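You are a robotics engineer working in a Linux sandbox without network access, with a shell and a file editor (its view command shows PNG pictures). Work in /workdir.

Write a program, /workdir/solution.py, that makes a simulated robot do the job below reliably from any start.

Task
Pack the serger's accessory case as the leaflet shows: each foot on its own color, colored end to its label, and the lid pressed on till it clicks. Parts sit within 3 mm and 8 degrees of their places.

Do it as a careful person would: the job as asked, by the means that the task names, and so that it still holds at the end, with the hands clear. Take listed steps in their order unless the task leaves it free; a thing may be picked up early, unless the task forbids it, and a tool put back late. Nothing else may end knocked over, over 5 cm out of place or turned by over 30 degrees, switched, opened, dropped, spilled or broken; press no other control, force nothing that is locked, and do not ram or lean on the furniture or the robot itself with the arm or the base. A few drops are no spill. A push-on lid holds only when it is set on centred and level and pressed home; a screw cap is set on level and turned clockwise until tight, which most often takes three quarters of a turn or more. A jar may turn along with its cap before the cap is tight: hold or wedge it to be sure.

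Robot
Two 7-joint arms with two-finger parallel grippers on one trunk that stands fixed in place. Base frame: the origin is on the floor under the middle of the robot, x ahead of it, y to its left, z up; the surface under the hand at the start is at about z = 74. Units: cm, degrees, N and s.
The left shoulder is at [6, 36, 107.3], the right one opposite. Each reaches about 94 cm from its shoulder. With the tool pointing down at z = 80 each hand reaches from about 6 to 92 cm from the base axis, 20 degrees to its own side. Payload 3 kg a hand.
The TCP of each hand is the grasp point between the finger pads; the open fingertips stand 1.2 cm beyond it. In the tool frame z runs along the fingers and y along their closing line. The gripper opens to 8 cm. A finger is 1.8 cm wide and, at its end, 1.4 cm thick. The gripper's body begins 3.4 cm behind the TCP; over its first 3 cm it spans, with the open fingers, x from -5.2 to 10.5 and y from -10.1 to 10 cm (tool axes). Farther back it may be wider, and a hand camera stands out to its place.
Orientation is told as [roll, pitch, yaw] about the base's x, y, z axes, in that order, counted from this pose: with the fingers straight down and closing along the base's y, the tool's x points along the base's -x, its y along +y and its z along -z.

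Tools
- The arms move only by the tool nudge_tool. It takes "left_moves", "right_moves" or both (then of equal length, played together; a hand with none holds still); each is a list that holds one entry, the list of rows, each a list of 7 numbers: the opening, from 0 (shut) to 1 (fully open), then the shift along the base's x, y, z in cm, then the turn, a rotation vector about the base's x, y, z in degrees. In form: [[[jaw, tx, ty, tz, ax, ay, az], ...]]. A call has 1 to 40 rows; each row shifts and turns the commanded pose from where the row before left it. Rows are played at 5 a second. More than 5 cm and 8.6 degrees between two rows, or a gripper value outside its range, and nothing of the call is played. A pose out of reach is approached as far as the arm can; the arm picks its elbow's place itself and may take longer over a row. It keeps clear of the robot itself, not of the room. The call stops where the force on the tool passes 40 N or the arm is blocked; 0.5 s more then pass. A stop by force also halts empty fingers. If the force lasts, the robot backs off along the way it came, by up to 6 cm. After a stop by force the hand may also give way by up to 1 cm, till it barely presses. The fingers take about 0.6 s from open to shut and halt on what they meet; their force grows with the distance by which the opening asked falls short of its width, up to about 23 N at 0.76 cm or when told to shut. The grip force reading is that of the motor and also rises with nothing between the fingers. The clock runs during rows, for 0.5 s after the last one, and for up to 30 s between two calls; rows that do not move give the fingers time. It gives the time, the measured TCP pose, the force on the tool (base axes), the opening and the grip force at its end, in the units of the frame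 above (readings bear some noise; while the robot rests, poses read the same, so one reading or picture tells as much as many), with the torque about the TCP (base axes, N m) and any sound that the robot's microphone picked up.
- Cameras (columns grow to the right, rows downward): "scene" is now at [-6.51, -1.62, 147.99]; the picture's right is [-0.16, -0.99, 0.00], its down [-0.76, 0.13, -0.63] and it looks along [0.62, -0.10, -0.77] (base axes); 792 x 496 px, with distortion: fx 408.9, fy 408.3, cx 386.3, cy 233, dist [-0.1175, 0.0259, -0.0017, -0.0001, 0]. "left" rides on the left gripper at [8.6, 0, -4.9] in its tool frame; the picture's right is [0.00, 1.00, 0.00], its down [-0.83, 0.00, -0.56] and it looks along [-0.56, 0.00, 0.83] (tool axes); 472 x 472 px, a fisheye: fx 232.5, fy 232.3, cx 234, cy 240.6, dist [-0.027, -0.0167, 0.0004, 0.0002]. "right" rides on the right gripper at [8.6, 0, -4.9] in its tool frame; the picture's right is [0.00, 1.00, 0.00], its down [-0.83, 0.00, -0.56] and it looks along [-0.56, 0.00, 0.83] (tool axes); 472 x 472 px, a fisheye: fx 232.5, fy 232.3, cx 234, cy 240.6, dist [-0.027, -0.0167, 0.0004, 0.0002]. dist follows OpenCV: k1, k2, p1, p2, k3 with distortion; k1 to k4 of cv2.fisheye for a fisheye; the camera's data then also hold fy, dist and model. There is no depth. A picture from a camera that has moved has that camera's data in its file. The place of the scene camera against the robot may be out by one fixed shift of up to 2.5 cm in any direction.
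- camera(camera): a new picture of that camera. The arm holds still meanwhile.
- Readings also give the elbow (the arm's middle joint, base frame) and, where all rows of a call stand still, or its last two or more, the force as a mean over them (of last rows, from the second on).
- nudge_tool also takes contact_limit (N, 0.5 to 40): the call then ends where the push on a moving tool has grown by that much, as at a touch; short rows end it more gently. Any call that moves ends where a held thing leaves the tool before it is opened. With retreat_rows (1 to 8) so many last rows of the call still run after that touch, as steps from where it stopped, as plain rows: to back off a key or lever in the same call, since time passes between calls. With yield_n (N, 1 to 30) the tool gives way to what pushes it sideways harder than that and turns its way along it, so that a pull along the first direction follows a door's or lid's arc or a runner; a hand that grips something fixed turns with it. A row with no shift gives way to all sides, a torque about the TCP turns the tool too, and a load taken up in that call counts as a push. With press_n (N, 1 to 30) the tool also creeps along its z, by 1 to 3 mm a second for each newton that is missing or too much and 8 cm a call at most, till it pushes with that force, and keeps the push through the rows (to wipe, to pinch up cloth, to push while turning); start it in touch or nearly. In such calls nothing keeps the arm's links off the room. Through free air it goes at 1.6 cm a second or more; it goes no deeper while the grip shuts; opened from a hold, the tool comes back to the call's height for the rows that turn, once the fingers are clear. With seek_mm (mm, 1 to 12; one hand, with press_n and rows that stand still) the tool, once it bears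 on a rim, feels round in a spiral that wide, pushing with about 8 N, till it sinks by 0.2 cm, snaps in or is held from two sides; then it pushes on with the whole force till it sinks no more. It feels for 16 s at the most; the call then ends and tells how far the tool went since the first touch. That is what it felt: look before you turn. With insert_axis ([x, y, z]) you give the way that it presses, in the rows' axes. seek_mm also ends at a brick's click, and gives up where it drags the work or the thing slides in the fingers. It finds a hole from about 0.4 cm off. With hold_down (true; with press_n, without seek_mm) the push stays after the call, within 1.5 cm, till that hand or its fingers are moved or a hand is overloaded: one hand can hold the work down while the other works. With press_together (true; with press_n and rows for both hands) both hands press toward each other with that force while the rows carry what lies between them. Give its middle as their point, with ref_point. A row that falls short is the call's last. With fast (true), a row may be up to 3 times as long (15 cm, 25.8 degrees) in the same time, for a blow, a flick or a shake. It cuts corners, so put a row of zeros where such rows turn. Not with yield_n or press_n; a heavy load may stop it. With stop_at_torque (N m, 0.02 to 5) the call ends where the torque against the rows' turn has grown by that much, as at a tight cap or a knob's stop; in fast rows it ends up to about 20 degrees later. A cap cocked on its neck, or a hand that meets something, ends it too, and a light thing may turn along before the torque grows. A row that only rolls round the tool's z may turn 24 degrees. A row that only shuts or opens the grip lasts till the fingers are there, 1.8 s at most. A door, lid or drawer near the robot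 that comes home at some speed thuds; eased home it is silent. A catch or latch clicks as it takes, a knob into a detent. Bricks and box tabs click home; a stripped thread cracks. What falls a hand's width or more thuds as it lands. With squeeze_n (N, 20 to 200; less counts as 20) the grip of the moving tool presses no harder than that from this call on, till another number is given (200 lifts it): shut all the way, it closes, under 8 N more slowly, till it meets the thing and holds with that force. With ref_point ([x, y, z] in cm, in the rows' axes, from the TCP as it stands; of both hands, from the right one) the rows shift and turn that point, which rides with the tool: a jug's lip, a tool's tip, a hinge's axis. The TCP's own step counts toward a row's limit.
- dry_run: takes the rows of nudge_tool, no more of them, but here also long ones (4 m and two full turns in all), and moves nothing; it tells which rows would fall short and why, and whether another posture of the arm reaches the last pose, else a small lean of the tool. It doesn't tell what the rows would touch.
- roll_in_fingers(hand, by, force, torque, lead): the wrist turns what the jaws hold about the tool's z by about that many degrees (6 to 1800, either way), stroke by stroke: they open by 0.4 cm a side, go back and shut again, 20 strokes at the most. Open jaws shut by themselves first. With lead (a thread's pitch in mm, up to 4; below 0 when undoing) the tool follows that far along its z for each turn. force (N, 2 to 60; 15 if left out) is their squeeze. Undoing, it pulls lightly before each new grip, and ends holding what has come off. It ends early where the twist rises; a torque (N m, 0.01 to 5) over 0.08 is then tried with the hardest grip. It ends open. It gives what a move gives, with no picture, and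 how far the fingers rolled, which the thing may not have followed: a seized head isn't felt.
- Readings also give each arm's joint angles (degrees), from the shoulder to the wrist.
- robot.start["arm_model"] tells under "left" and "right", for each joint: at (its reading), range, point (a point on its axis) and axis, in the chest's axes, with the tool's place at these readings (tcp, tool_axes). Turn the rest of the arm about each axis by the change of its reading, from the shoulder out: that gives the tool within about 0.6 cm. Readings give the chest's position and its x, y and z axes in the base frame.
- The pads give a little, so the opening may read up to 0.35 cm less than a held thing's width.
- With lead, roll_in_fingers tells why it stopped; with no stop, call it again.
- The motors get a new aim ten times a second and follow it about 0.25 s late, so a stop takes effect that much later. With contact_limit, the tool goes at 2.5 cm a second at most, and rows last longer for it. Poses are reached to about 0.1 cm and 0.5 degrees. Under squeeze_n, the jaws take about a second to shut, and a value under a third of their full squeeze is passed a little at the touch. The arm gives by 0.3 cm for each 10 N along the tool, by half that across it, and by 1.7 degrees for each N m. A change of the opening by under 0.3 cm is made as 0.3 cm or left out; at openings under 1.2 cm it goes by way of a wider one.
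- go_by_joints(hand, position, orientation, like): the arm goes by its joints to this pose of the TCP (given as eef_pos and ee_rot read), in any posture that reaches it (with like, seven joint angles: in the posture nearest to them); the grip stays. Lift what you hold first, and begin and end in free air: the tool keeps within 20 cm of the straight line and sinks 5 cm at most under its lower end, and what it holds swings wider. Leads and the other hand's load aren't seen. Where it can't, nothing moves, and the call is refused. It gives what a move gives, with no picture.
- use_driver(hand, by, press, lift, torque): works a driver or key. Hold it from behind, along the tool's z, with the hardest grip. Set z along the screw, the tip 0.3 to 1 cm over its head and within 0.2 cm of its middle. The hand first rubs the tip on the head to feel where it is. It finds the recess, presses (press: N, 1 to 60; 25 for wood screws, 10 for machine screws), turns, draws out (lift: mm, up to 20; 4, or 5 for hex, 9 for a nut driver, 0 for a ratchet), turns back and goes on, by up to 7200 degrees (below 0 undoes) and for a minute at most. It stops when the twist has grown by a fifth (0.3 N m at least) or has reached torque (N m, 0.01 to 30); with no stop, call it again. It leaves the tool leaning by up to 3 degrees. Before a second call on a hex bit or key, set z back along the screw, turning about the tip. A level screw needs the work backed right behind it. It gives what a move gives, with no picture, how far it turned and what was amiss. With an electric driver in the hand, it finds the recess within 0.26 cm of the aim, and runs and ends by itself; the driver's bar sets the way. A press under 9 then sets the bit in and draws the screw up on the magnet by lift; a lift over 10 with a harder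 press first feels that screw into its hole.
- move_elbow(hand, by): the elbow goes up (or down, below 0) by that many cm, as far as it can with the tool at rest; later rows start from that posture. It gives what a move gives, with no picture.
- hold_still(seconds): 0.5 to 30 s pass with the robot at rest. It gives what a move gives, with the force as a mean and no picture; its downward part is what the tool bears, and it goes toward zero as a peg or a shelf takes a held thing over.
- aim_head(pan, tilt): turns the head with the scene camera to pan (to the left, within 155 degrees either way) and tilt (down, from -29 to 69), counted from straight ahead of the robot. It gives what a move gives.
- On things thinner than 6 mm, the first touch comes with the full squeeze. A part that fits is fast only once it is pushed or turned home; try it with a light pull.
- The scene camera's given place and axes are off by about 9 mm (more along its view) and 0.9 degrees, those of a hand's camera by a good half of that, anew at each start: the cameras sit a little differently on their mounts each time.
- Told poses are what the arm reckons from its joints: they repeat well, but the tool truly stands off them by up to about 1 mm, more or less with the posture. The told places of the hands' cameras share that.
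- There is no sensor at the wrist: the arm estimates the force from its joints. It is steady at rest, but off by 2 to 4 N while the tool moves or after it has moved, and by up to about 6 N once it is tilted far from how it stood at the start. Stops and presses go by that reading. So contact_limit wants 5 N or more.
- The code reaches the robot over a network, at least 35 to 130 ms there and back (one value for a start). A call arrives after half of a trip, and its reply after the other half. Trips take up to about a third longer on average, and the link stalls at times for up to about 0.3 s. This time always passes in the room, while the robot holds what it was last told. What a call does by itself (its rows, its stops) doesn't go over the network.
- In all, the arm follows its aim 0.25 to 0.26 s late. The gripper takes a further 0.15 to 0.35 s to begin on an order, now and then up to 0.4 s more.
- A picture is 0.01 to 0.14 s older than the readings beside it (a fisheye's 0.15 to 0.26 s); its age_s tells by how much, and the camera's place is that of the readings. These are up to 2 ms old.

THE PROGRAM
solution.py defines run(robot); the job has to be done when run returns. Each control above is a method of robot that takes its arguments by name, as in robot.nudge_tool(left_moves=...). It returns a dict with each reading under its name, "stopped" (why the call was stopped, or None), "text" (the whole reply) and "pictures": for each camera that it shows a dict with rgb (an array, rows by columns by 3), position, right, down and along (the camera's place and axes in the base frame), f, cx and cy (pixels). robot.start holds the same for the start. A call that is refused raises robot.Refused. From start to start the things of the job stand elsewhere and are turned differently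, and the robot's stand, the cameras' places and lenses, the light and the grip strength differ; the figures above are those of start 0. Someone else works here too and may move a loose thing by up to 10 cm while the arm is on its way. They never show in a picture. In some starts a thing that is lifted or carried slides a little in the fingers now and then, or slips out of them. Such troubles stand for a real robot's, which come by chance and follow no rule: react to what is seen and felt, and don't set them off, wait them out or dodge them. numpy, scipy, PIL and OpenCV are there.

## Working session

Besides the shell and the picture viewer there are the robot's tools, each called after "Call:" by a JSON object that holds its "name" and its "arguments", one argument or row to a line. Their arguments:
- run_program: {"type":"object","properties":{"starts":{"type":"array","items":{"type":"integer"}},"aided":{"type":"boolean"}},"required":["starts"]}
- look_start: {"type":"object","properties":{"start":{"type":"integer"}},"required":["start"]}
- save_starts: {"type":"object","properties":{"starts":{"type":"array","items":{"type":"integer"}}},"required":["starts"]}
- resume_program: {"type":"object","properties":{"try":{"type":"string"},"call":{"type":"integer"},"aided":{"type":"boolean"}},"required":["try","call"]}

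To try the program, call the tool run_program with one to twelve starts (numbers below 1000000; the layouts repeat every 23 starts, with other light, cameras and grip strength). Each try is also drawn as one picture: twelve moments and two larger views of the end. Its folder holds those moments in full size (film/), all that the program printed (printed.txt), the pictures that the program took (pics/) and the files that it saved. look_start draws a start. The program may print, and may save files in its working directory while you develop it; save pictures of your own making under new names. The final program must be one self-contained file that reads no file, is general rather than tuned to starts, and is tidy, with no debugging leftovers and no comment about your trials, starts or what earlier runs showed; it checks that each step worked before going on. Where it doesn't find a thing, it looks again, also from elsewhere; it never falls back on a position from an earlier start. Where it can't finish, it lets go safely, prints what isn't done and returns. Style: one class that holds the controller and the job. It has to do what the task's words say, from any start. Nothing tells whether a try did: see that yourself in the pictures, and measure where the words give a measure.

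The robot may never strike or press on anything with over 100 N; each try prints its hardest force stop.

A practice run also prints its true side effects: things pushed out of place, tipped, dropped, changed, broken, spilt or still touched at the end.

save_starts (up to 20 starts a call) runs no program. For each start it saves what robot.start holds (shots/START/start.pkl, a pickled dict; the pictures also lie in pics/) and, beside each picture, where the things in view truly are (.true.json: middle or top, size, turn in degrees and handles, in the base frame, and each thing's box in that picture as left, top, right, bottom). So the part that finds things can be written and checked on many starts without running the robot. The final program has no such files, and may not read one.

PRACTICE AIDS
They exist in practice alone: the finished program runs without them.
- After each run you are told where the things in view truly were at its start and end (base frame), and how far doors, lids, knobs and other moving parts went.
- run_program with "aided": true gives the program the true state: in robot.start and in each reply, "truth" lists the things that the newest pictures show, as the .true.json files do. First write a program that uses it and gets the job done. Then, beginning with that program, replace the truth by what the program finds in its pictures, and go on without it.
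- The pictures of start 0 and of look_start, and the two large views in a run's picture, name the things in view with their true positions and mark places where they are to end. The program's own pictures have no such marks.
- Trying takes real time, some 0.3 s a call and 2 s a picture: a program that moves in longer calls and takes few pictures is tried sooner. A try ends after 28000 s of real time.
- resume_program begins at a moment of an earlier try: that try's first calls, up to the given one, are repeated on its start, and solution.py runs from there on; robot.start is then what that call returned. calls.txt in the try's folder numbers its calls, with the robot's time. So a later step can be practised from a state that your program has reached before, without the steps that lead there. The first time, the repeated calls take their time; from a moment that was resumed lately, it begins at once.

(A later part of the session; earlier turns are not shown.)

```bash
cd /workdir; cat src/e_packer.py | sed -n 1,330p
```

```text
# ----------------------------------------------------------------------------------------------- the job

ATTEMPTS = 12
ROUNDS = 4
USUAL_POSTURE = [0, -25, 0, 150, 0, 53, 0]
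# Roll, pitch and yaw of the views from which a hand's camera is calibrated.
CALIBRATION_VIEWS = [(0, 0, 70), (25, 0, 20), (-22, 0, 20), (0, 22, -40), (0, -18, -80), (0, 0, -140), (0, 0, 0)]
# Places to look at, from the mat's middle, so that all of the work area is seen.
SURVEY = [(15, -30), (-3, -30), (-24, -30), (-24, -8), (15, -8), (15, 14),
          (15, 38), (-3, 38), (-24, 38), (-24, 14), (-3, 14)]
# Places, along and across a seat, at which a load is tried one after the other.
PROBES = [(0, 0), (0.14, 0), (-0.14, 0), (0, 0.12), (0, -0.12), (0.3, 0), (-0.3, 0), (0, 0.24), (0, -0.24),
          (0.2, 0.15), (-0.2, 0.15), (-0.2, -0.15), (0.2, -0.15)]


class Packer:
    """Finds the parts, seats them one by one and presses the lid on. A step that fails raises RuntimeError."""

    def __init__(self, robot):
        """Keeps, for each hand, its camera's mount and colour cast and the pose that it was last told to take."""
        self.robot, self.reading, self.hand = robot, robot.start, 'right'
        self.hands = {}
        for hand in SIDES:
            told = view_of(robot.start['pictures'][hand], MOUNT, USUAL_TINT).tool
            self.hands[hand] = Record(mount=MOUNT, tint=USUAL_TINT, opening=8.0, aim=told, cramped=False,
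                                      offset=told[:3, 3] - robot.start[hand + '_eef_pos'])
        self.mat = self.case = self.leaflet = self.load = self.dropped = self.trouble = None
        self.poses, self.packed, self.on_side = {}, set(), set()
        self.failures, self.upset, self.clicked = 0, False, False

    # What is known

    @property
    def arm(self):
        return self.hands[self.hand]

    def tool(self):
        """The measured pose of the hand in use."""
        turn = Rotation.from_euler('xyz', self.reading[self.hand + '_ee_rot'], degrees=True).as_rotvec(degrees=True)
        return pose_of(self.reading[self.hand + '_eef_pos'] + self.arm.offset, turn) @ upright(0.0)

    def width(self):
        return self.reading[self.hand + '_grip_width']

    def push(self):
        """The force with which the hand in use presses down."""
        return self.reading.get(self.hand + '_mean force', self.reading[self.hand + '_wrist_force'])[2]

    def supports(self):
        return [(MAT, self.mat), (CASE_BLOCK, self.case), *self.placed()]

    def seat(self, thing):
        return self.case @ thing.seat

    def case_model(self):
        return case_with(tuple(sorted(self.packed)))

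    def loose(self, thing=None):
        """The models of the things that are not packed, except for one of them, each with its pose."""
        return [(THINGS[name].model, pose) for name, pose in self.poses.items() if THINGS[name] is not thing]

    def placed(self):
        return [(THINGS[name].model, self.seat(THINGS[name])) for name in self.packed]

    def obstacles(self, thing=None):
        if self.mat is None:
            return []
        leaflet = (LEAFLET_ROW, self.mat) if self.leaflet is None else (LEAFLET, self.leaflet)
        return [*self.supports(), (SURROUNDS, self.mat), leaflet, *self.loose(thing)]

    def uncluttered(self, view, thing=None):
        """The view without the leaflet and the loose things other than this one."""
        leaflet = [] if self.leaflet is None else [(LEAFLET, self.leaflet)]
        return screened(view, self.loose(thing) + leaflet)

    def cleared(self, view, thing):
        """The view without anything that is known and might pass for this thing."""
        view = self.uncluttered(view, thing)
        return view if thing is LID else against_case(screened(view, self.placed()), self.case)

    # Moving

    def rows(self, path):
        shifts, turns = change(np.concatenate([self.arm.aim[None], path[:-1]]), path)
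        return {self.hand + '_moves': [np.c_[np.full(len(path), self.arm.opening / 8), shifts, turns].tolist()]}

    def play(self, path, still=0, **options):
        """Moves along a path and then rests for some rows. Tells whether nothing stopped the hand."""
        path = np.concatenate([path, path[-1:].repeat(still, 0)])
        for start in range(0, len(path), 40):
            self.reading = self.robot.nudge_tool(**self.rows(path[start:start + 40]), **options)
            self.arm.aim = path[:start + 40][-1]
            shift, turn = change(self.arm.aim, self.tool())
            self.arm.cramped = 'out of reach' in self.reading['text']
            stopped = self.reading['stopped'] or self.arm.cramped or norm(shift) > 2.5 or norm(turn) > 6
            if stopped:
                self.arm.aim = self.tool()
            self.clicked |= any(sound in str(self.reading.get('heard')) for sound in ('click', 'snap'))
            if self.load and self.width() < 0.4:
                self.dropped = self.load.thing
                self.poses[self.dropped.name], self.load = self.tool() @ self.load.held, None
                raise RuntimeError('it slipped from the fingers')
            if stopped:
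                return False
        return True

    def glide(self, goal, still=0, **options):
        return self.play(between(self.hand, self.arm.aim, goal), still, **options)

    def rise(self, height):
        self.glide(backed_off(self.arm.aim, height))

    def travel(self, goal, still=0):
        """Goes round all obstacles to a pose. After a long rest there, the aim is drawn toward what the arm reads."""
        thing = self.load and self.load.thing
        path = route(self.hand, self.arm.aim, goal, self.arm.opening or self.width(), self.load, self.obstacles(thing))
        if path is None or not self.play(path, still):
            raise RuntimeError('the way is blocked')
        if still > 2:
            self.arm.aim = moved(goal, *[0.4 * error for error in change(goal, self.tool())])

    def set_jaws(self, opening):
        """Shuts or opens the jaws. A stop halts the fingers, so an opening that is stopped is made once more."""
        self.arm.opening = min(opening, 8)
        if not self.play(self.arm.aim[None]) and opening > 0:
            self.play(self.arm.aim[None])

    def park(self):
        """Parks the hand and takes the arm back to its usual posture, from which it drifts as the hand goes about.
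        An arm with joints at their ends goes the rest of the way by its joints."""
        goal = upright(0.0, place=PARKING[self.hand])
        try:
            self.travel(goal)
        except RuntimeError:
            if not self.arm.cramped:
                raise
        with suppress(self.robot.Refused):
            self.reading = self.robot.go_by_joints(hand=self.hand, position=(goal[:3, 3] - self.arm.offset).tolist(),
                                                   orientation=[0, 0, 0], like=USUAL_POSTURE)
        if norm((self.tool() - goal)[:3, 3]) > 2.5:
            self.arm.aim = self.tool()
            raise RuntimeError('the arm is stuck')
        self.arm.aim, self.arm.cramped = goal, False

    def use(self, hand):
        if hand != self.hand:
            self.park()
            self.hand = hand

    def can_follow(self, *goals):
        legs = [between(self.hand, a, b) for a, b in zip((self.arm.aim, *goals), goals)]
        try:
            reply = self.robot.dry_run(**self.rows(np.concatenate([leg[(len(leg) - 1) % 5::5] for leg in legs])))
        except self.robot.Refused:
            return False
        return not any(key.endswith('would fall short') for key in reply)

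    # Looking

    def picture(self):
        return view_of(self.robot.camera(camera=self.hand)['pictures'][self.hand], self.arm.mount, self.arm.tint)

    def look(self):
        view = self.picture()
        return screened(view if self.mat is None else without_floor(view, self.mat), fingers(view.tool, self.width()))

    def face(self, point, distance, grasp=None):
        """Turns a camera on a point. It does so from a pose like the grasp, if one is given, so that its errors
        cancel when the thing is put down; otherwise with whichever hand has it easier."""
        if not self.load:
            if grasp is None and (norm((point - shoulder(self.hand))[:2]) > 80 or point[1] * SIDES[self.hand] < -12):
                self.use(min(SIDES, key=lambda hand: norm(point - shoulder(hand))))
            self.arm.opening = 8.0
        like, likeness = (self.arm.aim, 1) if grasp is None else (grasp, 3)
        goal = outlook(self.hand, like, likeness, point, distance + 4 * bool(self.load), self.obstacles())
        if goal is None:
            raise RuntimeError('there is no view of it')
        self.travel(goal, still=1 if distance > 20 else 3)

    def look_at(self, point, distance):
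        self.face(point, distance)
        return self.look()

    def look_two_ways(self):
        """Views from where the hand is and, if there is room, from a quarter turn round."""
        views, side = [self.look()], side_view(self.hand, self.arm.aim, self.obstacles())
        if side is not None:
            self.travel(side, still=2)
            views.append(self.look())
        return views

    def get_bearings(self):
        """Finds the case and the mat roughly, from high up with both hands."""
        self.mat = None
        for forward, height in ((48, 100), (56, 104), (42, 104)):
            views = []
            for hand in sorted(SIDES, key=lambda hand: hand != self.hand):
                self.hand = hand
                self.glide(upright(0.0, place=(forward, 21 * SIDES[hand], height)), still=1)
                views.append(self.look())
            self.case = find_case(CASE, views)
            if self.case is not None:
                self.mat = find_mat(views, self.case[:3, 3])
                self.hand = 'left'
                self.use('right')
                return
        raise RuntimeError('the case is not to be seen')

    def calibrate_camera(self):
        """Finds where the camera of the hand in use sits on it, and its colour cast, from views of the case."""
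        views, middle, side = [], carry(self.case, Z * 2), SIDES[self.hand]
        back, up = combinations(range(0, 25, 2), range(0, 9, 2))
        shifts = np.outer(back, unit((shoulder(self.hand) - middle) * (1, 1, 0))) + np.outer(up, Z)
        for roll, pitch, yaw in CALIBRATION_VIEWS:
            tool = upright(heading(middle - shoulder(self.hand)) + yaw * side, pitch, roll * side)
            tools = pose_of(shifts + middle - carry(tool @ MOUNT, Z * 21)) @ tool
            usable = np.isfinite(strain(self.hand, tools, 70)) & (hand_room(tools, 8, self.obstacles()) > 1.5)
            usable &= tools[:, 2, 3] > TABLE_TOP + 9.5
            if usable.any():
                self.travel(tools[np.where(usable, back + up, np.inf).argmin()], still=2)
                views.append(self.look())
        mount, case = calibrate(views, self.arm.mount, self.case)
        views = [altered(view, camera=view.tool @ mount) for view in views]
        if len(views) < 5 or min(sharpness(CASE, case, view) for view in views) < 0.4:
            raise RuntimeError('the views of the case do not agree')
        self.arm.mount, self.arm.tint, self.case = mount, self.arm.tint + tint_of(views, case), case

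    def survey(self):
        """Looks over the work area and notes where the mat, the leaflet and all loose things are."""
        places = carry(self.mat, [(x, y, 1) for x, y in SURVEY])
        views = [self.look_at(place, 24) for place in places[::1 if self.hand == 'right' else -1]]
        self.mat = find_mat(views, self.mat[:3, 3])
        self.leaflet = find_leaflet(views, self.mat)
        self.poses = {}
        for thing in sorted(THINGS.values(), key=lambda thing: -thing.model.high[0]):
            if thing.name not in self.packed:
                self.find(thing, views)

    def find(self, thing, views):
        """Notes where these views show a thing, and tells whether they do. An upturned foot may show only its sole."""
        views = [self.cleared(view, thing) for view in views]
        guises = [thing] + [altered(thing, mark='sole', rests=thing.rests[-1:])] * ('sole' in thing.model.paint)
        return any(self.note(thing, spot(guise, views, self.mat, self.supports())) for guise in guises)

    def note(self, thing, sighting):
        """Keeps a sighting if it is convincing, and tells whether it is."""
        convincing = sighting is not None and sighting.worth > thing.least_worth
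        if convincing:
            self.poses[thing.name] = sighting.pose
        return convincing

    def find_case_again(self):
        """Looks for the case. While something hides it, its noted place stands."""
        for distance in (26, 32):
            view = self.look_at(self.case[:3, 3], distance)
            case = find_case(self.case_model(), [view])
            if case is not None and self.refit_case(self.uncluttered(view), case) is not None:
                return

    def refit_case(self, view, guess):
        """The case's pose as one view has it, which also becomes its noted place; None if it is not near the guess."""
        case = fit(self.case_model(), guess, [view], (0.5, 0.5, 0.1, 0.4, 0.4, 3), reaches=(10, 7, 5, 3, 2, 2))
        if sharpness(self.case_model(), case, view) < 0.4:
            return None
        self.case = pose_of(np.r_[case[:2, 3], self.case[2, 3]], Z * heading(case[:3, 0]))
        return case

    def take_stock(self):
        """After a failed step, makes sure of the case's place, and now and then of everything else."""
        if self.upset:
            self.find_case_again()
            if self.failures % 3 == 2:
                self.survey()
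            self.upset = False

    def hunt(self, thing):
        """Finds a thing again: first round where it last was, in two views so that glare does not pass for it, then
        everywhere. A part that is still not found is next looked for in its own pocket, where its colour blends in."""
        last, self.dropped = self.poses.pop(thing.name, None), None
        if last is not None:
            self.face(np.r_[last[:2, 3], TABLE_TOP + 1.5], 24)
            if self.find(thing, self.look_two_ways()):
                return
        self.find_case_again()
        self.survey()
        if thing.name not in self.poses:
            if thing is LID:
                raise RuntimeError('the lid is not to be seen')
            self.poses[thing.name] = self.seat(thing)

    def sight(self, thing, views):
        """Notes how a thing lies near its noted place, and tells whether it is still there: one view has to speak for
        it, and the last one, in which the hand's shadow dulls its colours, not clearly against it."""
        views, model = [self.cleared(view, thing) for view in views], thing.model
        mark = carry(self.poses[thing.name], model.skin[model.paint == thing.mark].mean(0))
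        near = [place for place, area in patches(views[0], thing.mark, mark[2])
                if area > 0.4 and norm(place - mark) < 3.5]
        guise = altered(thing, rests=[(thing.rests[1][0], 0)]) if thing.name in self.on_side else thing
        pose = locate(guise, near[0] if near else mark, views, self.supports()).pose
        worths = [support(model, pose[None], view, evidence_maps(model, view))[0] for view in views]
        there = max(worths) > thing.least_worth / 2 and worths[-1] > thing.least_worth / 2 - 2
        if there:
            self.poses[thing.name] = pose
        return there

    def measure_load(self):
        """Measures, in one picture, the case and how the load sits in the fingers. Returns the tool's goal, or None
        if the case has been moved."""
        view, thing = self.picture(), self.load.thing
        loaded = view.tool @ self.load.held
        behind = screened(view, [(thing.outline, loaded), *fingers(view.tool, self.width())])
        case = self.refit_case(self.uncluttered(behind, thing), self.case)
        if case is None:
            return None
        self.load.held = inv(view.tool) @ fit(thing.outline, loaded, [view], (0.01, 0.15, 0.01, 0.05, 0.05, 0.05))
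        seat = case @ thing.seat
        level = pose_of((*seat[:2, 3], self.case[2, 3] + thing.seat[2, 3]), Z * heading(seat[:3, 0]))
        return level @ inv(self.load.held)

    def look_into_case(self):
        """Two views, with their cameras set right by the case that they show."""
        views = self.look_two_ways()
        cases = [self.refit_case(self.uncluttered(view), self.case) for view in views]
        if any(case is None for case in cases):
            raise RuntimeError('the case has been moved')
        return [altered(view, camera=self.case @ inv(case) @ view.camera) for view, case in zip(views, cases)]

    def check_seat(self, thing, views):
```

```bash
cd /workdir; cat src/e_packer.py | sed -n 330,600p
```

```text
    def check_seat(self, thing, views):
        """Lists a part as packed if it is seen in its seat, else notes how it seems to lie. Returns what was found."""
        found = fit_at_seat(thing, self.seat(thing), views)
        if found.seated:
            self.packed.add(thing.name)
            self.poses.pop(thing.name, None)
        else:
            self.packed.discard(thing.name)
            self.poses[thing.name] = found.pose
        return found

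    def look_at_seat(self, thing):
        self.face(middle_of(thing.model, self.seat(thing)), 15)
        return self.check_seat(thing, self.look_into_case())

    def inspect(self):
        """Looks into both halves of the case, and more closely at any packed part that does not seem seated."""
        for x in (-6, 6):
            self.face(carry(self.case, (x, 0, 2)), 15)
            views = self.look_into_case()
            for thing in PARTS:
                if thing.name in self.packed and thing.seat[0, 3] * x > 0 and not self.check_seat(thing, views).seated:
                    self.look_at_seat(thing)

    # Handling

    def choose_plan(self, thing):
        """The best plan that the arm can follow, or None. Its hand is taken into use."""
        for plan in plans(thing, self.poses[thing.name], self.seat(thing), self.supports(), self.obstacles(thing),
                          self.hand, self.arm.aim, self.failures):
            self.use(plan.hand)
            above = backed_off(plan.grasp, APPROACH)
            if (route(self.hand, self.arm.aim, above, plan.opening, None, self.obstacles()) is not None
                    and self.can_follow(above, plan.grasp, above, moved(plan.goal, thing.hover * Z), plan.goal)):
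                return plan
        return None

    def hover(self, plan, still=0):
        if plan is None:
            raise RuntimeError('there is no way to grip it')
        self.arm.opening = plan.opening
        self.travel(backed_off(plan.grasp, APPROACH), still)
        return plan

    def approach(self, thing):
        """Brings a hand over the thing, looking thrice on the way. Returns the plan, or None if it must begin anew."""
        plan = self.choose_plan(thing)
        self.face(carry(self.poses[thing.name], Z * thing.grip_height), 15, plan and plan.grasp)
        views, hand = self.look_two_ways(), self.hand
        for last in (False, True):
            if not self.sight(thing, views):
                self.failures += 1
                return self.hunt(thing)
            plan = self.choose_plan(thing)
            if self.hand != hand:
                return None
            self.hover(plan, still=0 if last else 3)
            if not last:
                views.append(self.look())
        return plan

    def pick(self, plan):
        """Grips a thing and lifts it if the jaws' reading fits the plan."""
        if not self.glide(plan.grasp, still=3, contact_limit=10):
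            raise RuntimeError('the fingers met something')
        thing, held = plan.thing, inv(self.tool()) @ plan.grasp @ plan.held
        held[:3, :3], held[1, 3] = plan.held[:3, :3], plan.held[1, 3]
        self.set_jaws(0)
        missed = self.width() < 0.6 or plan.direct and abs(self.width() - plan.width) > 0.45
        if plan.direct and not missed and not thing.upright_widths[0] < self.width() < thing.upright_widths[1]:
            self.on_side.add(thing.name)
        elif not missed:
            self.load = Record(thing=thing, held=held, origin=plan.grasp)
            self.on_side.discard(thing.name)
            return self.rise(APPROACH)
        self.set_jaws(plan.opening)
        raise RuntimeError('it does not sit in the fingers as it should')

    def let_go(self, play):
        self.poses[self.load.thing.name], self.load = self.tool() @ self.load.held, None
        self.set_jaws(self.width() + play)
        self.rise(APPROACH)

    def set_down(self, goal):
        self.travel(moved(goal, self.load.thing.hover * Z))
        self.glide(goal, contact_limit=8)
        self.let_go(1.5)

    def unload(self):
        """Puts the load down on a free place; failing that, where it came from; failing that, right below the hand."""
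        thing = self.load.thing
        free = resting_place(self.hand, thing, self.load.held, min(self.width() + 1.5, 8), self.arm.aim[:3, 3],
                             self.seat(thing), self.supports(), self.obstacles(thing))
        for goal in (free, self.load.origin):
            if self.load and goal is not None:
                with suppress(RuntimeError):
                    self.set_down(goal)
        if self.load:
            self.glide(moved(self.arm.aim, (TABLE_TOP + 1.5 - self.arm.aim[2, 3]) * Z), contact_limit=8)
            self.let_go(1.5)

    def slide(self, plan):
        """Drags a thing along under the shut fingertips."""
        if not self.glide(moved(plan.grasp, 0.4 * Z), contact_limit=10):
            raise RuntimeError('the fingers met something')
        self.press(plan.grasp, -0.2)
        self.glide(moved(plan.goal, -0.2 * Z), contact_limit=15)
        self.poses[plan.thing.name] = self.tool() @ inv(plan.grasp) @ self.poses[plan.thing.name]
        self.rise(APPROACH)

    def press(self, goal, height):
        """Slowly takes the aim to a height over the goal. Returns the height at which the tool stays."""
        heights = np.linspace(self.arm.aim[2, 3] - goal[2, 3], height, 5)[1:]
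        self.play(moved(goal, np.outer(heights, Z)), still=2)
        return self.tool()[2, 3] - goal[2, 3]

    def bring_over_seat(self):
        """Carries the load over its seat and returns the tool's pose for seating it."""
        thing = self.load.thing
        for _ in range(3):
            self.travel(moved(self.seat(thing) @ inv(self.load.held), thing.hover * Z), still=3)
            goal = self.measure_load()
            if goal is None:
                self.find_case_again()
            elif norm((goal - self.arm.aim)[:2, 3]) < 1:
                return goal
        raise RuntimeError('its place is not to be made out')

    def lower_into_seat(self, goal):
        """Tries the places round the goal till the load goes home. Returns the tool's pose there."""
        for offset in PROBES:
            trial = moved(goal, (goal @ self.load.held)[:3, :2] @ offset)
            above = moved(trial, (self.load.thing.depth + 0.5) * Z)
            if not self.glide(above, still=2, contact_limit=10):
                break
            if self.press_home(trial):
                return trial
            self.glide(above)
        raise RuntimeError('it does not go into its place')

    def press_home(self, goal):
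        """Feels lightly whether the load enters its seat. If so, presses it to the floor, and the lid on till it
        clicks. Tells whether it went home."""
        depth, self.clicked = self.load.thing.depth, False
        down = self.press(goal, 0.4 * depth) < depth - 0.2 and self.press(goal, -0.35) < self.load.thing.proud
        if self.load.thing is not LID:
            return down
        while down and not self.clicked and self.push() < 33 and self.arm.aim[2, 3] > goal[2, 3] - 2.2:
            self.press(goal, self.arm.aim[2, 3] - goal[2, 3] - 0.2)
        return self.clicked

    def reach_for(self, thing):
        """Brings a hand over a thing that is not yet packed. Returns the plan, or None if that has to begin anew."""
        if thing.name not in self.poses:
            return self.hunt(thing)
        away = middle_of(thing.model, self.poses[thing.name]) - middle_of(thing.model, self.seat(thing))
        if thing is not LID and norm(away) < 1.3:
            found = self.look_at_seat(thing)
            if found.seated:
                return None
            if found.distinct:
                return self.hover(self.choose_plan(thing))
        return self.hunt(thing) if thing is self.dropped else self.approach(thing)

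    def put_in(self, thing):
        """Seats the load and lets go. The lid has proved itself by its click; a part is looked at."""
        goal = self.lower_into_seat(self.bring_over_seat())
        self.press(goal, self.tool()[2, 3] - goal[2, 3] - 0.05)
        self.let_go(1.5 if thing is LID else 0.55)
        self.set_jaws(8)
        if thing is LID:
            self.packed.add(thing.name)
        else:
            self.check_seat(thing, self.look_into_case())

    def attempt(self, thing):
        """One go at seating a thing, or at putting it where the next go can. Tells whether it is seated."""
        self.take_stock()
        plan = self.reach_for(thing)
        if plan and plan.held is None:
            self.slide(plan)
        elif plan and plan.direct:
            self.pick(plan)
            if self.width() > plan.width + 0.25:
                raise RuntimeError('it sits askew in the fingers')
            self.put_in(thing)
        elif plan:
            self.pick(plan)
            self.set_down(plan.goal)
            self.failures = 0
        return thing.name in self.packed

    def close(self):
        """One go at the lid, after a look at the parts unless it may be lying on them. Tells whether that is over,
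        which it also is if a part has to be seated first."""
        self.take_stock()
        if LID.name in self.poses and is_low(self.poses[LID.name]):
            self.inspect()
        return len(self.packed) < len(PARTS) or self.attempt(LID)

    # The job

    def get_clear(self):
        """Gets the hand up and empty, however a failed step has left it."""
        cramped = self.arm.cramped
        lacking = CRUISE + 2 * bool(self.load) - self.arm.aim[2, 3]
        if lacking > 1:
            self.rise(lacking)
        if cramped:
            self.park()
        if self.load:
            self.unload()

    def persist(self, step, *arguments):
        """Repeats a step till it tells that it is done or the attempts are used up. Tells whether it is done."""
        self.failures = 0
        for _ in range(ATTEMPTS):
            try:
                self.get_clear()
                if step(*arguments):
                    return True
            except (RuntimeError, ValueError, self.robot.Refused) as trouble:
                self.trouble, self.failures, self.upset = trouble, self.failures + 1, True
        return False

    def set_up(self):
        """Finds the case, calibrates both cameras on it and surveys the table."""
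        self.get_bearings()
        self.calibrate_camera()
        self.use('left')
        self.calibrate_camera()
        self.survey()
        self.upset = False
        return True

    def pack(self):
        """Seats the parts in the leaflet's order and, once all are seen in their places, the lid."""
        for _ in range(ROUNDS):
            for thing in PARTS:
                if thing.name not in self.packed:
                    self.persist(self.attempt, thing)
            self.persist(self.close)
            if LID.name in self.packed:
                return

    def withdraw(self):
        self.park()
        return True

    def do_job(self):
        """Packs the case, takes the empty hand away and tells what has come of it."""
        if self.persist(self.set_up):
            self.pack()
        self.persist(self.withdraw)
        missing = [name for name in THINGS if name not in self.packed]
        if missing:
            print(f'Not done: {", ".join(missing)} (last trouble: {self.trouble}).')
        else:
            print('The case is packed and shut.')


def run(robot):
    Packer(robot).do_job()
```

```bash
cd /workdir; cat src/d_planning.py
```

```text
# ---------------------------------------------------------------------------------------------- planning

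SIDES = {'left': 1, 'right': -1}
PARKING = {'left': (42, 40, 102), 'right': (40, -52, 102)}
PITCH_RANGE = (-27, 45)
APPROACH = 5.0
# From the wrist's centre to the TCP, and from that centre to the forearm's end.
TOOL_LENGTH, WRIST_OFFSET = 20.7, 8.8
# The least height of the tool on long ways: it clears loose things wherever they may have been moved.
CRUISE = 83.0


def shoulder(hand):
    return np.array([6, 36 * SIDES[hand], 107.3])


def upright(yaw, pitch=0.0, roll=0.0, place=(0, 0, 0)):
    """Tool poses with the fingers down: rolled, then pitched about their closing line. Pitch lifts the camera."""
    turns = [pose_of(turn=np.multiply.outer(amount, axis)) for amount, axis in ((yaw, Z), (roll, X), (pitch + 180, Y))]
    return pose_of(place) @ turns[0] @ turns[1] @ turns[2]


def posture(hand, tools):
    """The arm's stretch from shoulder to wrist and its bearing, the tool's swing from upright and the sideways part of
    that, the wrist's bend, its twist from the middle of its range, and the distance from the other, parked hand."""
    axis = tools[..., :3, 2]
    arm = tools[..., :3, 3] - TOOL_LENGTH * axis - shoulder(hand)
    wrist = arm - WRIST_OFFSET * unit(arm - (arm * axis).sum(-1, keepdims=True) * axis)
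    stretch, outward, swing = norm(wrist, axis=-1), unit(arm * (1, 1, 0)), turn_between(-Z, axis)
    fold = np.arccos(np.minimum(stretch / 78.6 + 6.07 / stretch, 1)) + 0.21
    slope = np.arcsin(unit(wrist)[..., 2:]) - fold[..., None]
    yaw = heading(-(pose_of(turn=-swing) @ tools)[..., :3, 0])
    gap = tools[..., :2, 3] - next(place[:2] for other, place in PARKING.items() if other != hand)
    return Record(stretch=stretch, bearing=heading(arm), swing=swing, lean=abs((swing * outward).sum(-1)),
                  apart=np.minimum(norm(gap, axis=-1), norm(gap - 26 * axis[..., :2], axis=-1)),
                  bend=angle(outward * np.cos(slope) + Z * np.sin(slope), axis),
                  twist=((yaw - heading(arm)) * SIDES[hand] + 225) % 360 - 180)


def strain(hand, tools, longest=71.0):
    """A cost for coming near the arm's limits; infinite beyond them."""
    arm = posture(hand, tools)
    spare = 164 - abs(arm.twist)
    cost = (0.3 * np.maximum(arm.stretch - 68, 0) + 0.15 * np.maximum(31 - arm.stretch, 0)
            + 0.025 * np.maximum(45 - spare + arm.lean * 30 / np.maximum(arm.bend, 20), 0)
            + 0.04 * np.maximum(25 - arm.bend, 0))
    within = (arm.stretch > 24) & (arm.stretch < longest) & (spare > 8) & (arm.apart > 26)
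    return np.where(within & (tools[..., 1, 3] * SIDES[hand] > -26), cost, np.inf)


def between(hand, start, goal):
    """Tool poses, a row apart, on the straight way to the goal. The wrist turns the way that it can."""
    first, last = posture(hand, start), posture(hand, goal)

    def poses(count):
        shares = np.linspace(0, 1, count + 1)
        swung = pose_of(start[:3, 3] + np.outer(shares, goal[:3, 3] - start[:3, 3]),
                        first.swing + np.outer(shares, last.swing - first.swing))
        twists = first.twist + shares * (last.twist - first.twist)
        return swung @ upright(posture(hand, swung @ upright(0.0)).bearing + (twists - 45) * SIDES[hand])

    trial = poses(20)
    shifts, turns = change(trial[:-1], trial[1:])
    return poses(int(20 * max(norm(shifts, axis=1).max() / 4.4, norm(turns, axis=1).max() / 8)) + 1)[1:]


def room(points, obstacles):
    """For each set of points: how far it stays from the table and the obstacles, up to 2 cm."""
    gaps = np.minimum(points[..., 2] - TABLE_TOP, 2)
    low, high = points.min((0, 1)) - 2, points.max((0, 1)) + 2
    for model, pose in obstacles:
        corners = carry(pose, model.corners)
        if (corners.max(0) > low).all() and (corners.min(0) < high).all():
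            near = ((points > corners.min(0) - 2) & (points < corners.max(0) + 2)).all(-1)
            gaps[near] = np.minimum(gaps[near], clearance(model, pose, points[near]))
    return gaps.min(-1)


def finger_points(tools, openings):
    side = FINGER.edges + np.multiply.outer(np.broadcast_to(openings, len(tools)) / 2, Y)[:, None]
    return carry(tools, np.concatenate([side, side * (1, -1, 1)], 1))


def hand_room(tools, openings, obstacles):
    """The room round the hand; its body needs more of it than the fingers do."""
    return np.minimum(room(finger_points(tools, openings), obstacles), room(carry(tools, HAND.edges), obstacles) - 0.4)


def tightness(gaps, least, ample):
    return np.where(gaps < least, np.inf, np.maximum(ample - gaps, 0) / ample)


def best_first(costs, *penalties):
    """Indices from the lowest cost up. The penalties take long to reckon, so they are added a batch at a time."""
    order = np.argsort(costs)[:np.isfinite(costs).sum()]
    for start in range(0, len(order), 150):
        chosen = order[start:start + 150]
        totals = costs[chosen]
        for penalty in penalties:
            if len(chosen):
                totals = totals + penalty(chosen)
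                chosen, totals = chosen[np.isfinite(totals)], totals[np.isfinite(totals)]
        yield from chosen[np.argsort(totals)]


def route(hand, start, goal, opening, load, obstacles):
    """A path with room all along it: straight if it can be, else over the top. If it can, it gains room quickly as it
    leaves a tight end; at least it loses none. None if there is no such path."""
    def gaps(tools):
        spare = hand_room(tools, opening, obstacles)
        if load:
            spare = np.minimum(spare, room(carry(tools @ load.held, load.thing.model.edges[::3]), obstacles))
        return spare

    ends, tight = np.array([start, goal]), None
    low, high = sorted(ends[:, 2, 3])
    detours = [[moved(end, (-back, 0, max(high, CRUISE) + rise - end[2, 3])) for end in ends]
               for back, rise in sorted(product((0, 6, 14), (0, 2, 5, 9, 15)), key=sum)]
    for detour in [[]] * int(low > CRUISE - 0.1 or norm((goal - start)[:2, 3]) < 12) + detours:
        corners = [start, *detour, goal]
        legs = [between(hand, a, b) for a, b in zip(corners, corners[1:])]
        path = np.concatenate([poses for leg in legs for poses in (leg, leg[-1:])])
        checked = np.concatenate([path, moved(path[:-1], *[part / 2 for part in change(path[:-1], path[1:])])])
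        arm, distances = posture(hand, checked), norm(checked[:, None, :3, 3] - ends[:, :3, 3], axis=-1)
        if arm.stretch.max() < 71.8 and arm.apart.min() > 23:
            spare, least = gaps(checked), gaps(ends) - 0.1
            if (spare > np.minimum((least + distances / 5).min(1), 1.2)).all():
                return path
            if tight is None and (spare > np.minimum((least + distances / 40).min(1), 0.6)).all():
                tight = path
    return tight


def outlook(hand, tool, likeness, point, distance, obstacles):
    """A tool pose, turned much like the given one, from which the camera looks down on a point, or None."""
    twist, pitch, bend, extra = combinations(range(-135, 136, 15), (0, -20, 15, 30), (-24, -12, 0, 10), (0, 3, 7))
    tools = upright(heading(point - shoulder(hand)) + (twist - 45) * SIDES[hand], pitch)
    sights = (tools @ MOUNT @ pose_of(turn=np.outer(-bend, X)))[:, :3, 2]
    tools = moved(tools, point - sights * (distance + extra)[:, None] - (tools @ MOUNT)[:, :3, 3])
    costs = (strain(hand, tools) + likeness * abs(twist - posture(hand, tool).twist) / 200 + abs(twist - 45) / 400
             + abs(pitch) / 60 + np.maximum(angle(sights, -Z) - 22, 0) / 15 + abs(bend + 12) / 80 + extra / 6)
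    return next((tools[i] for i in best_first(costs, lambda chosen: tightness(
        hand_room(tools[chosen], 8, obstacles), 1.2, 1.2))), None)


def side_view(hand, tool, obstacles):
    """The tool's pose turned by about a quarter round the vertical, or None if there is no room for that."""
    turn, back = combinations((90, -90, 65, -65), (0, 3))
    tools = moved(tool, np.outer(back, unit(shoulder(hand) - tool[:3, 3])), np.outer(turn, Z))
    costs = (strain(hand, tools) + abs(abs(turn) - 90) / 25 + back / 3
             + tightness(hand_room(tools, 8, obstacles), 1.2, 1.2))
    return tools[costs.argmin()] if np.isfinite(costs.min()) else None


def backed_off(tools, distance):
    """The tool poses, drawn up as steeply as the pads' plane allows."""
    closing = tools[..., :3, 1]
    return moved(tools, distance * unit(Z - closing * closing[..., 2:]))


def square_grips(thing):
    """Grips across a flat-lying thing that leave the fingertips room to put it into its pocket."""
    side, play, spin, pitch, along = combinations((1, -1), (2.4, 1.2, 0.6), thing.spins, (-20, -10, 0, 10, 20),
                                                  thing.grips[:3])
    none = 0 * side
    return Record(side=side, play=play, spin=spin, pitch=pitch, along=along, axis=np.ones(len(side), int), skew=none,
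                  roll=none, shift=none, reach=0.15,
                  costs=abs(pitch) / 25 + 0.8 * abs(along - thing.grips[0]) + 0.5 / play)


def free_grips(thing, pose, random, count=40000):
    """Grips drawn at random: also by the ends, askew, tilted or off centre."""
    axis = random.choice(np.flatnonzero(abs(pose[2, :3]) < 0.7), count)
    skew, roll, shift = random.uniform(-1, 1, (3, count)) ** 3 * [np.where(axis, 75, 18), [16] * count, [3] * count]
    pitch, play = random.uniform(*PITCH_RANGE, count), random.choice((2.4, 1.2, 0.6), count)
    along = np.where(axis, random.choice(thing.grips, count), 0)
    return Record(side=random.choice((1, -1), count), play=play, spin=0 * play, pitch=pitch, along=along, axis=axis,
                  skew=skew, roll=roll, shift=shift, reach=0.5,
                  costs=(abs(pitch) / 60 + abs(along - thing.grips[0]) / 4 + 0.5 / play + abs(skew) / 25
                         + abs(roll) / 30 + abs(shift) / 3 + 0.6 * (axis == 0)))


def grasps(thing, pose, supports, grips):
    """For each grip: the tool's pose, its opening, and the thing's pose in the fingers once they have squared it."""
    poses = pose @ pose_of(turn=np.outer(grips.spin, Z))
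    across = grips.side[:, None] * poses[np.arange(len(poses)), :3, grips.axis]
    middle = carry(poses, (np.outer(grips.along, X) + thing.grip_height * Z)[:, None])[:, 0]
    tools = upright(heading(across) - 90 + grips.skew, grips.pitch, grips.roll)
    tools = moved(tools, middle - 0.85 * tools[:, :3, 2] + 0.75 * tools[:, 2, :1] * tools[:, :3, 0])
    lowest = carry(tools, [(-0.9, 0, FINGERTIP), (0.9, 0, FINGERTIP)])[..., 2].min(1)
    tools = moved(tools, np.outer(middle[:, 2] - grips.reach - lowest, Z))

    def span(places, half=1.3):
        points = carry((inv(tools) @ places).astype(np.float32), outline)
        inside = np.where(abs(points[..., 0]) < half, points[..., 1], 0)
        return inside.min(1), inside.max(1)

    outline = np.vstack([thing.model.corners, thing.model.edges]).astype(np.float32)
    outline = outline[outline[:, 2] > thing.grip_height - 0.65]
    outline = outline[np.unique(np.round(outline / (0.4, 0.2, 0.7)), axis=0, return_index=True)[1]]
    squared = pose_of(middle, turn_between(across, tools[:, :3, 1])) @ pose_of(-middle) @ poses
    (low, high), (first, last) = span(poses), span(squared)
    sound = last - first < np.minimum(np.ptp(span(squared, 0.7), axis=0) + 0.4, 7.4)
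    openings = np.minimum(high - low + grips.play + 2 * abs(grips.shift), 8)
    held = pose_of(np.outer(-(first + last) / 2, Y)) @ inv(tools) @ squared
    tools = tools @ pose_of(np.outer((low + high) / 2 + grips.shift, Y))

    tips = carry(tools, np.stack([np.c_[x + 0 * openings, sign * (openings / 2 + y), FINGERTIP + 0 * openings]
                                  for x, y, sign in product((-1.1, 1.1), (-0.2, 1.6), (-1, 1))], 1))
    raised = np.maximum(0.2 - (tips[..., 2] - ground_under(supports, tips)).min(1), 0)
    lifts = pose_of(np.outer(raised, Z))
    costs = grips.costs + 4 * abs(across[:, 2] - tools[:, 2, 1]) + np.where(sound & (raised < 0.55), 3 * raised, np.inf)
    return Record(tools=lifts @ tools, openings=openings, widths=last - first, held=inv(lifts @ tools) @ tools @ held,
                  sweeping=abs(grips.skew) / 10 + abs(grips.shift) > 0.5, costs=costs)


def levelling(held):
    """The tool's pitch and roll that bring a held thing nearest to upright with its length level, and how far off that
    leaves it. A rolled hand cannot get down to the ground, so roll is only used where it gains much."""
    length, up = held[..., :3, 0], held[..., :3, 2]
    by_ends, across = np.arctan2(up[..., 0], -up[..., 2]), np.arctan(length[..., 2] / (length[..., 0] + 1e-9))
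    pitch = np.clip(np.degrees(np.where(abs(length[..., 1]) > 0.7, by_ends, across)), *PITCH_RANGE)
    pitched = (upright(0.0, pitch) @ held)[..., :3, 2]
    roll = np.where((abs(pitched[..., 1]) > 0.8), np.sign(pitched[..., 1]) * 42, 0)
    return Record(pitch=pitch, roll=roll, tilt=angle((upright(0.0, pitch, roll) @ held)[..., :3, 2], Z))


def pick_penalties(thing, pose, options, obstacles):
    """Costs for a lack of room on the way down to a grasp, and for what fingers and thing sweep as the jaws close."""
    def descent(distance):
        return lambda chosen: tightness(hand_room(backed_off(options.tools[chosen], distance), options.openings[chosen],
                                                  [*obstacles, (thing.model, pose)]), 0.08, 0.4) / 2

    def sweep(chosen):
        points = thing.model.edges[::3]
        before = room(carry(pose[None], points) + 0.4 * Z, obstacles)
        after = room(carry(options.tools[chosen] @ options.held[chosen], points) + 0.4 * Z, obstacles)
        return np.where(options.sweeping[chosen] & (after < np.minimum(before, 0.1) - 0.1), np.inf, 0)

    def closing(chosen):
        openings = np.linspace(options.widths[chosen], options.openings[chosen], 3, endpoint=False)
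        gaps = [room(finger_points(options.tools[chosen], each), obstacles) for each in openings]
        return np.where(np.min(gaps, 0) < 0, np.inf, 0)

    return [descent(0), sweep, closing, descent(1), descent(2.5), descent(APPROACH)]


def resting_place(hand, thing, held, opening, origin, seat, supports, obstacles):
    """A tool pose that sets a held thing down as upright as it can, on a free level place whence it can be seated."""
    x, y, yaw = combinations(range(37, 80, 3), range(-28, 37, 4), range(0, 360, 18))
    level = levelling(held)
    mat, tools = supports[0][1], upright(yaw, level.pitch, level.roll)
    tools = moved(tools, np.c_[x, y, TABLE_TOP + 0 * x] - (tools @ held)[:, :3, 3])
    rests = pose_of((tools @ held)[:, :3, 3], np.outer(heading((tools @ held)[:, :3, 0]), Z))
    grips = upright(np.array([0.0, 180.0]), place=Z * (thing.grip_height + 1))
    onward = np.min([strain(other, rests @ grip, 69) + np.minimum(strain(other, seat @ grip), 4)
                     for other in SIDES for grip in grips], 0)
    costs = (strain(hand, tools) + 2 * np.minimum(onward, 5) + np.maximum(abs(x - 54) - 10, 0) / 20
             + np.hypot(x - origin[0], y - origin[1]) / 60 + angle(rests[:, :3, 0], seat[:3, 0]) / 200)
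    margin = thing.model.high[:2] + np.clip(13 - thing.model.high[:2].max(), 0, 3)
    plot = np.array([(*(margin * shares), 0) for shares in product(np.linspace(-1, 1, 7), repeat=2)])

    def free_and_level(chosen):
        points = carry(rests[chosen], plot)
        ground = ground_under(supports, points)
        lowest = np.min([carry(tools[chosen] @ held, thing.model.corners)[..., 2].min(1) - 0.1,
                         finger_points(tools[chosen], opening)[..., 2].min(1) - 0.25,
                         carry(tools[chosen], HAND.corners)[..., 2].min(1) - 0.8], 0)
        tools[chosen, 2, 3] += ground.max(1) - lowest
        points[..., 2] = ground + 1
        usable = (np.ptp(ground, axis=1) == 0) & (ground.max(1) < TABLE_TOP + 1) & in_work_area(points, mat, 3).all(1)
        return np.where(usable, tightness(room(points, obstacles), 0.8, 0.8), np.inf)

    def roomy(chosen):
        later = np.min([room(carry(rests[chosen] @ grip, HAND.edges), obstacles) for grip in grips], 0)
        return tightness(hand_room(tools[chosen], opening, obstacles), 0.1, 0.2) + tightness(later, 1, 2)

    return next((tools[i] for i in best_first(costs, free_and_level, roomy)), None)


def grip_plans(thing, pose, seat, supports, obstacles, active, tool, failures):
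    """Plans to take a thing to its seat, best first; then plans to put it where that will be possible.
    Earlier failures shuffle the order, so that the same grip is not tried over and over."""
    random = np.random.default_rng(failures)
    ready = (thing is LID or pose[2, 2] > 0.9995) and is_low(pose) and failures % 5 < 4
    for direct in [True] * int(ready) + [False] * 8:
        options = grasps(thing, pose, supports, square_grips(thing) if direct else free_grips(thing, pose, random))
        count, goals = len(options.costs), seat @ inv(options.held)
        costs = np.concatenate([options.costs + strain(hand, options.tools, 71.0 if direct else 71.6)
                                + (strain(hand, goals, 70.3) if direct else levelling(options.held).tilt / 8)
                                + (angle(options.tools[:, :3, 0], tool[:3, 0]) / 400 if hand == active else 0.8)
                                + random.uniform(0, 0.4 * min(failures, 3), count) for hand in SIDES])
        penalties = pick_penalties(thing, pose, options, obstacles)
        if direct:
            penalties.append(lambda chosen: tightness(
                hand_room(moved(goals[chosen], 0.3 * Z), options.widths[chosen] + 0.3, obstacles), -0.1, 0.3))
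        ranked = best_first(costs, *[lambda chosen, penalty=penalty: penalty(chosen % count) for penalty in penalties])
        for i in islice(ranked, 10):
            hand, i = list(SIDES)[i // count], i % count
            goal = goals[i] if direct else resting_place(hand, thing, options.held[i], min(options.widths[i] + 1.5, 8),
                                                         pose[:3, 3], seat, supports, obstacles)
            if goal is not None:
                yield Record(thing=thing, hand=hand, direct=direct, grasp=options.tools[i], opening=options.openings[i],
                             width=options.widths[i], held=options.held[i], goal=goal)


def slide_plans(thing, pose, obstacles, can_be_gripped):
    """Plans to slide a thing over free ground, under the shut fingertips, to where it can be gripped."""
    hand = min(SIDES, key=lambda hand: norm(pose[:3, 3] - shoulder(hand)))
    points, spots = carry(pose, thing.model.skin), carry(pose, np.outer(thing.grips, X) + thing.grip_height * Z)
    spots[:, 2] = [points[norm((points - spot)[:, :2], axis=1) < 1, 2].max() for spot in spots]
    which, yaw, pitch = combinations(range(len(spots)), range(0, 360, 10), range(0, 46, 9))
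    tools = upright(yaw, pitch) @ pose_of((0.9, 0, -FINGERTIP))
    tools = moved(tools, spots[which.astype(int)])
    length, way = combinations((5, 10, 16), range(0, 360, 10))
    shifts = length[:, None] * pose_of(turn=np.outer(way + heading(pose[:3, 0]), Z))[:, :3, 0]
    costs = (norm(pose[:3, 3] + shifts - shoulder(hand), axis=1) + abs(length - 10) / 5
             + 2 * abs(np.sin(np.radians(way))))
    tried = 0
    for shift in shifts[np.argsort(costs)]:
        steps = np.outer(np.linspace(0, 1, 12), shift)
        gaps = room(points + 0.4 * Z + steps[:, None], obstacles)
        if gaps.min() < min(gaps[0], 0.3) - 0.02:
            continue
        ranked = best_first(strain(hand, tools, 71.5) + strain(hand, moved(tools, shift), 71.5) + which / 10, *[
            lambda chosen, step=step: tightness(hand_room(moved(tools[chosen], step), 0, obstacles), 0.4, 0.6)
            for step in steps[1::2]])
        for i in islice(ranked, 1):
            tried += 1
            if can_be_gripped(moved(pose, shift)):
                yield Record(thing=thing, hand=hand, held=None, grasp=tools[i], opening=0, goal=moved(tools[i], shift))
        if tried > 12:
            return


def plans(thing, pose, seat, supports, obstacles, *situation):
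    """Plans to grip a thing and, after these, plans to slide it."""
    def gripping(place):
        return grip_plans(thing, place, seat, supports, obstacles, *situation)

    yield from gripping(pose)
    yield from slide_plans(thing, pose, obstacles, lambda place: any(gripping(place)))
```

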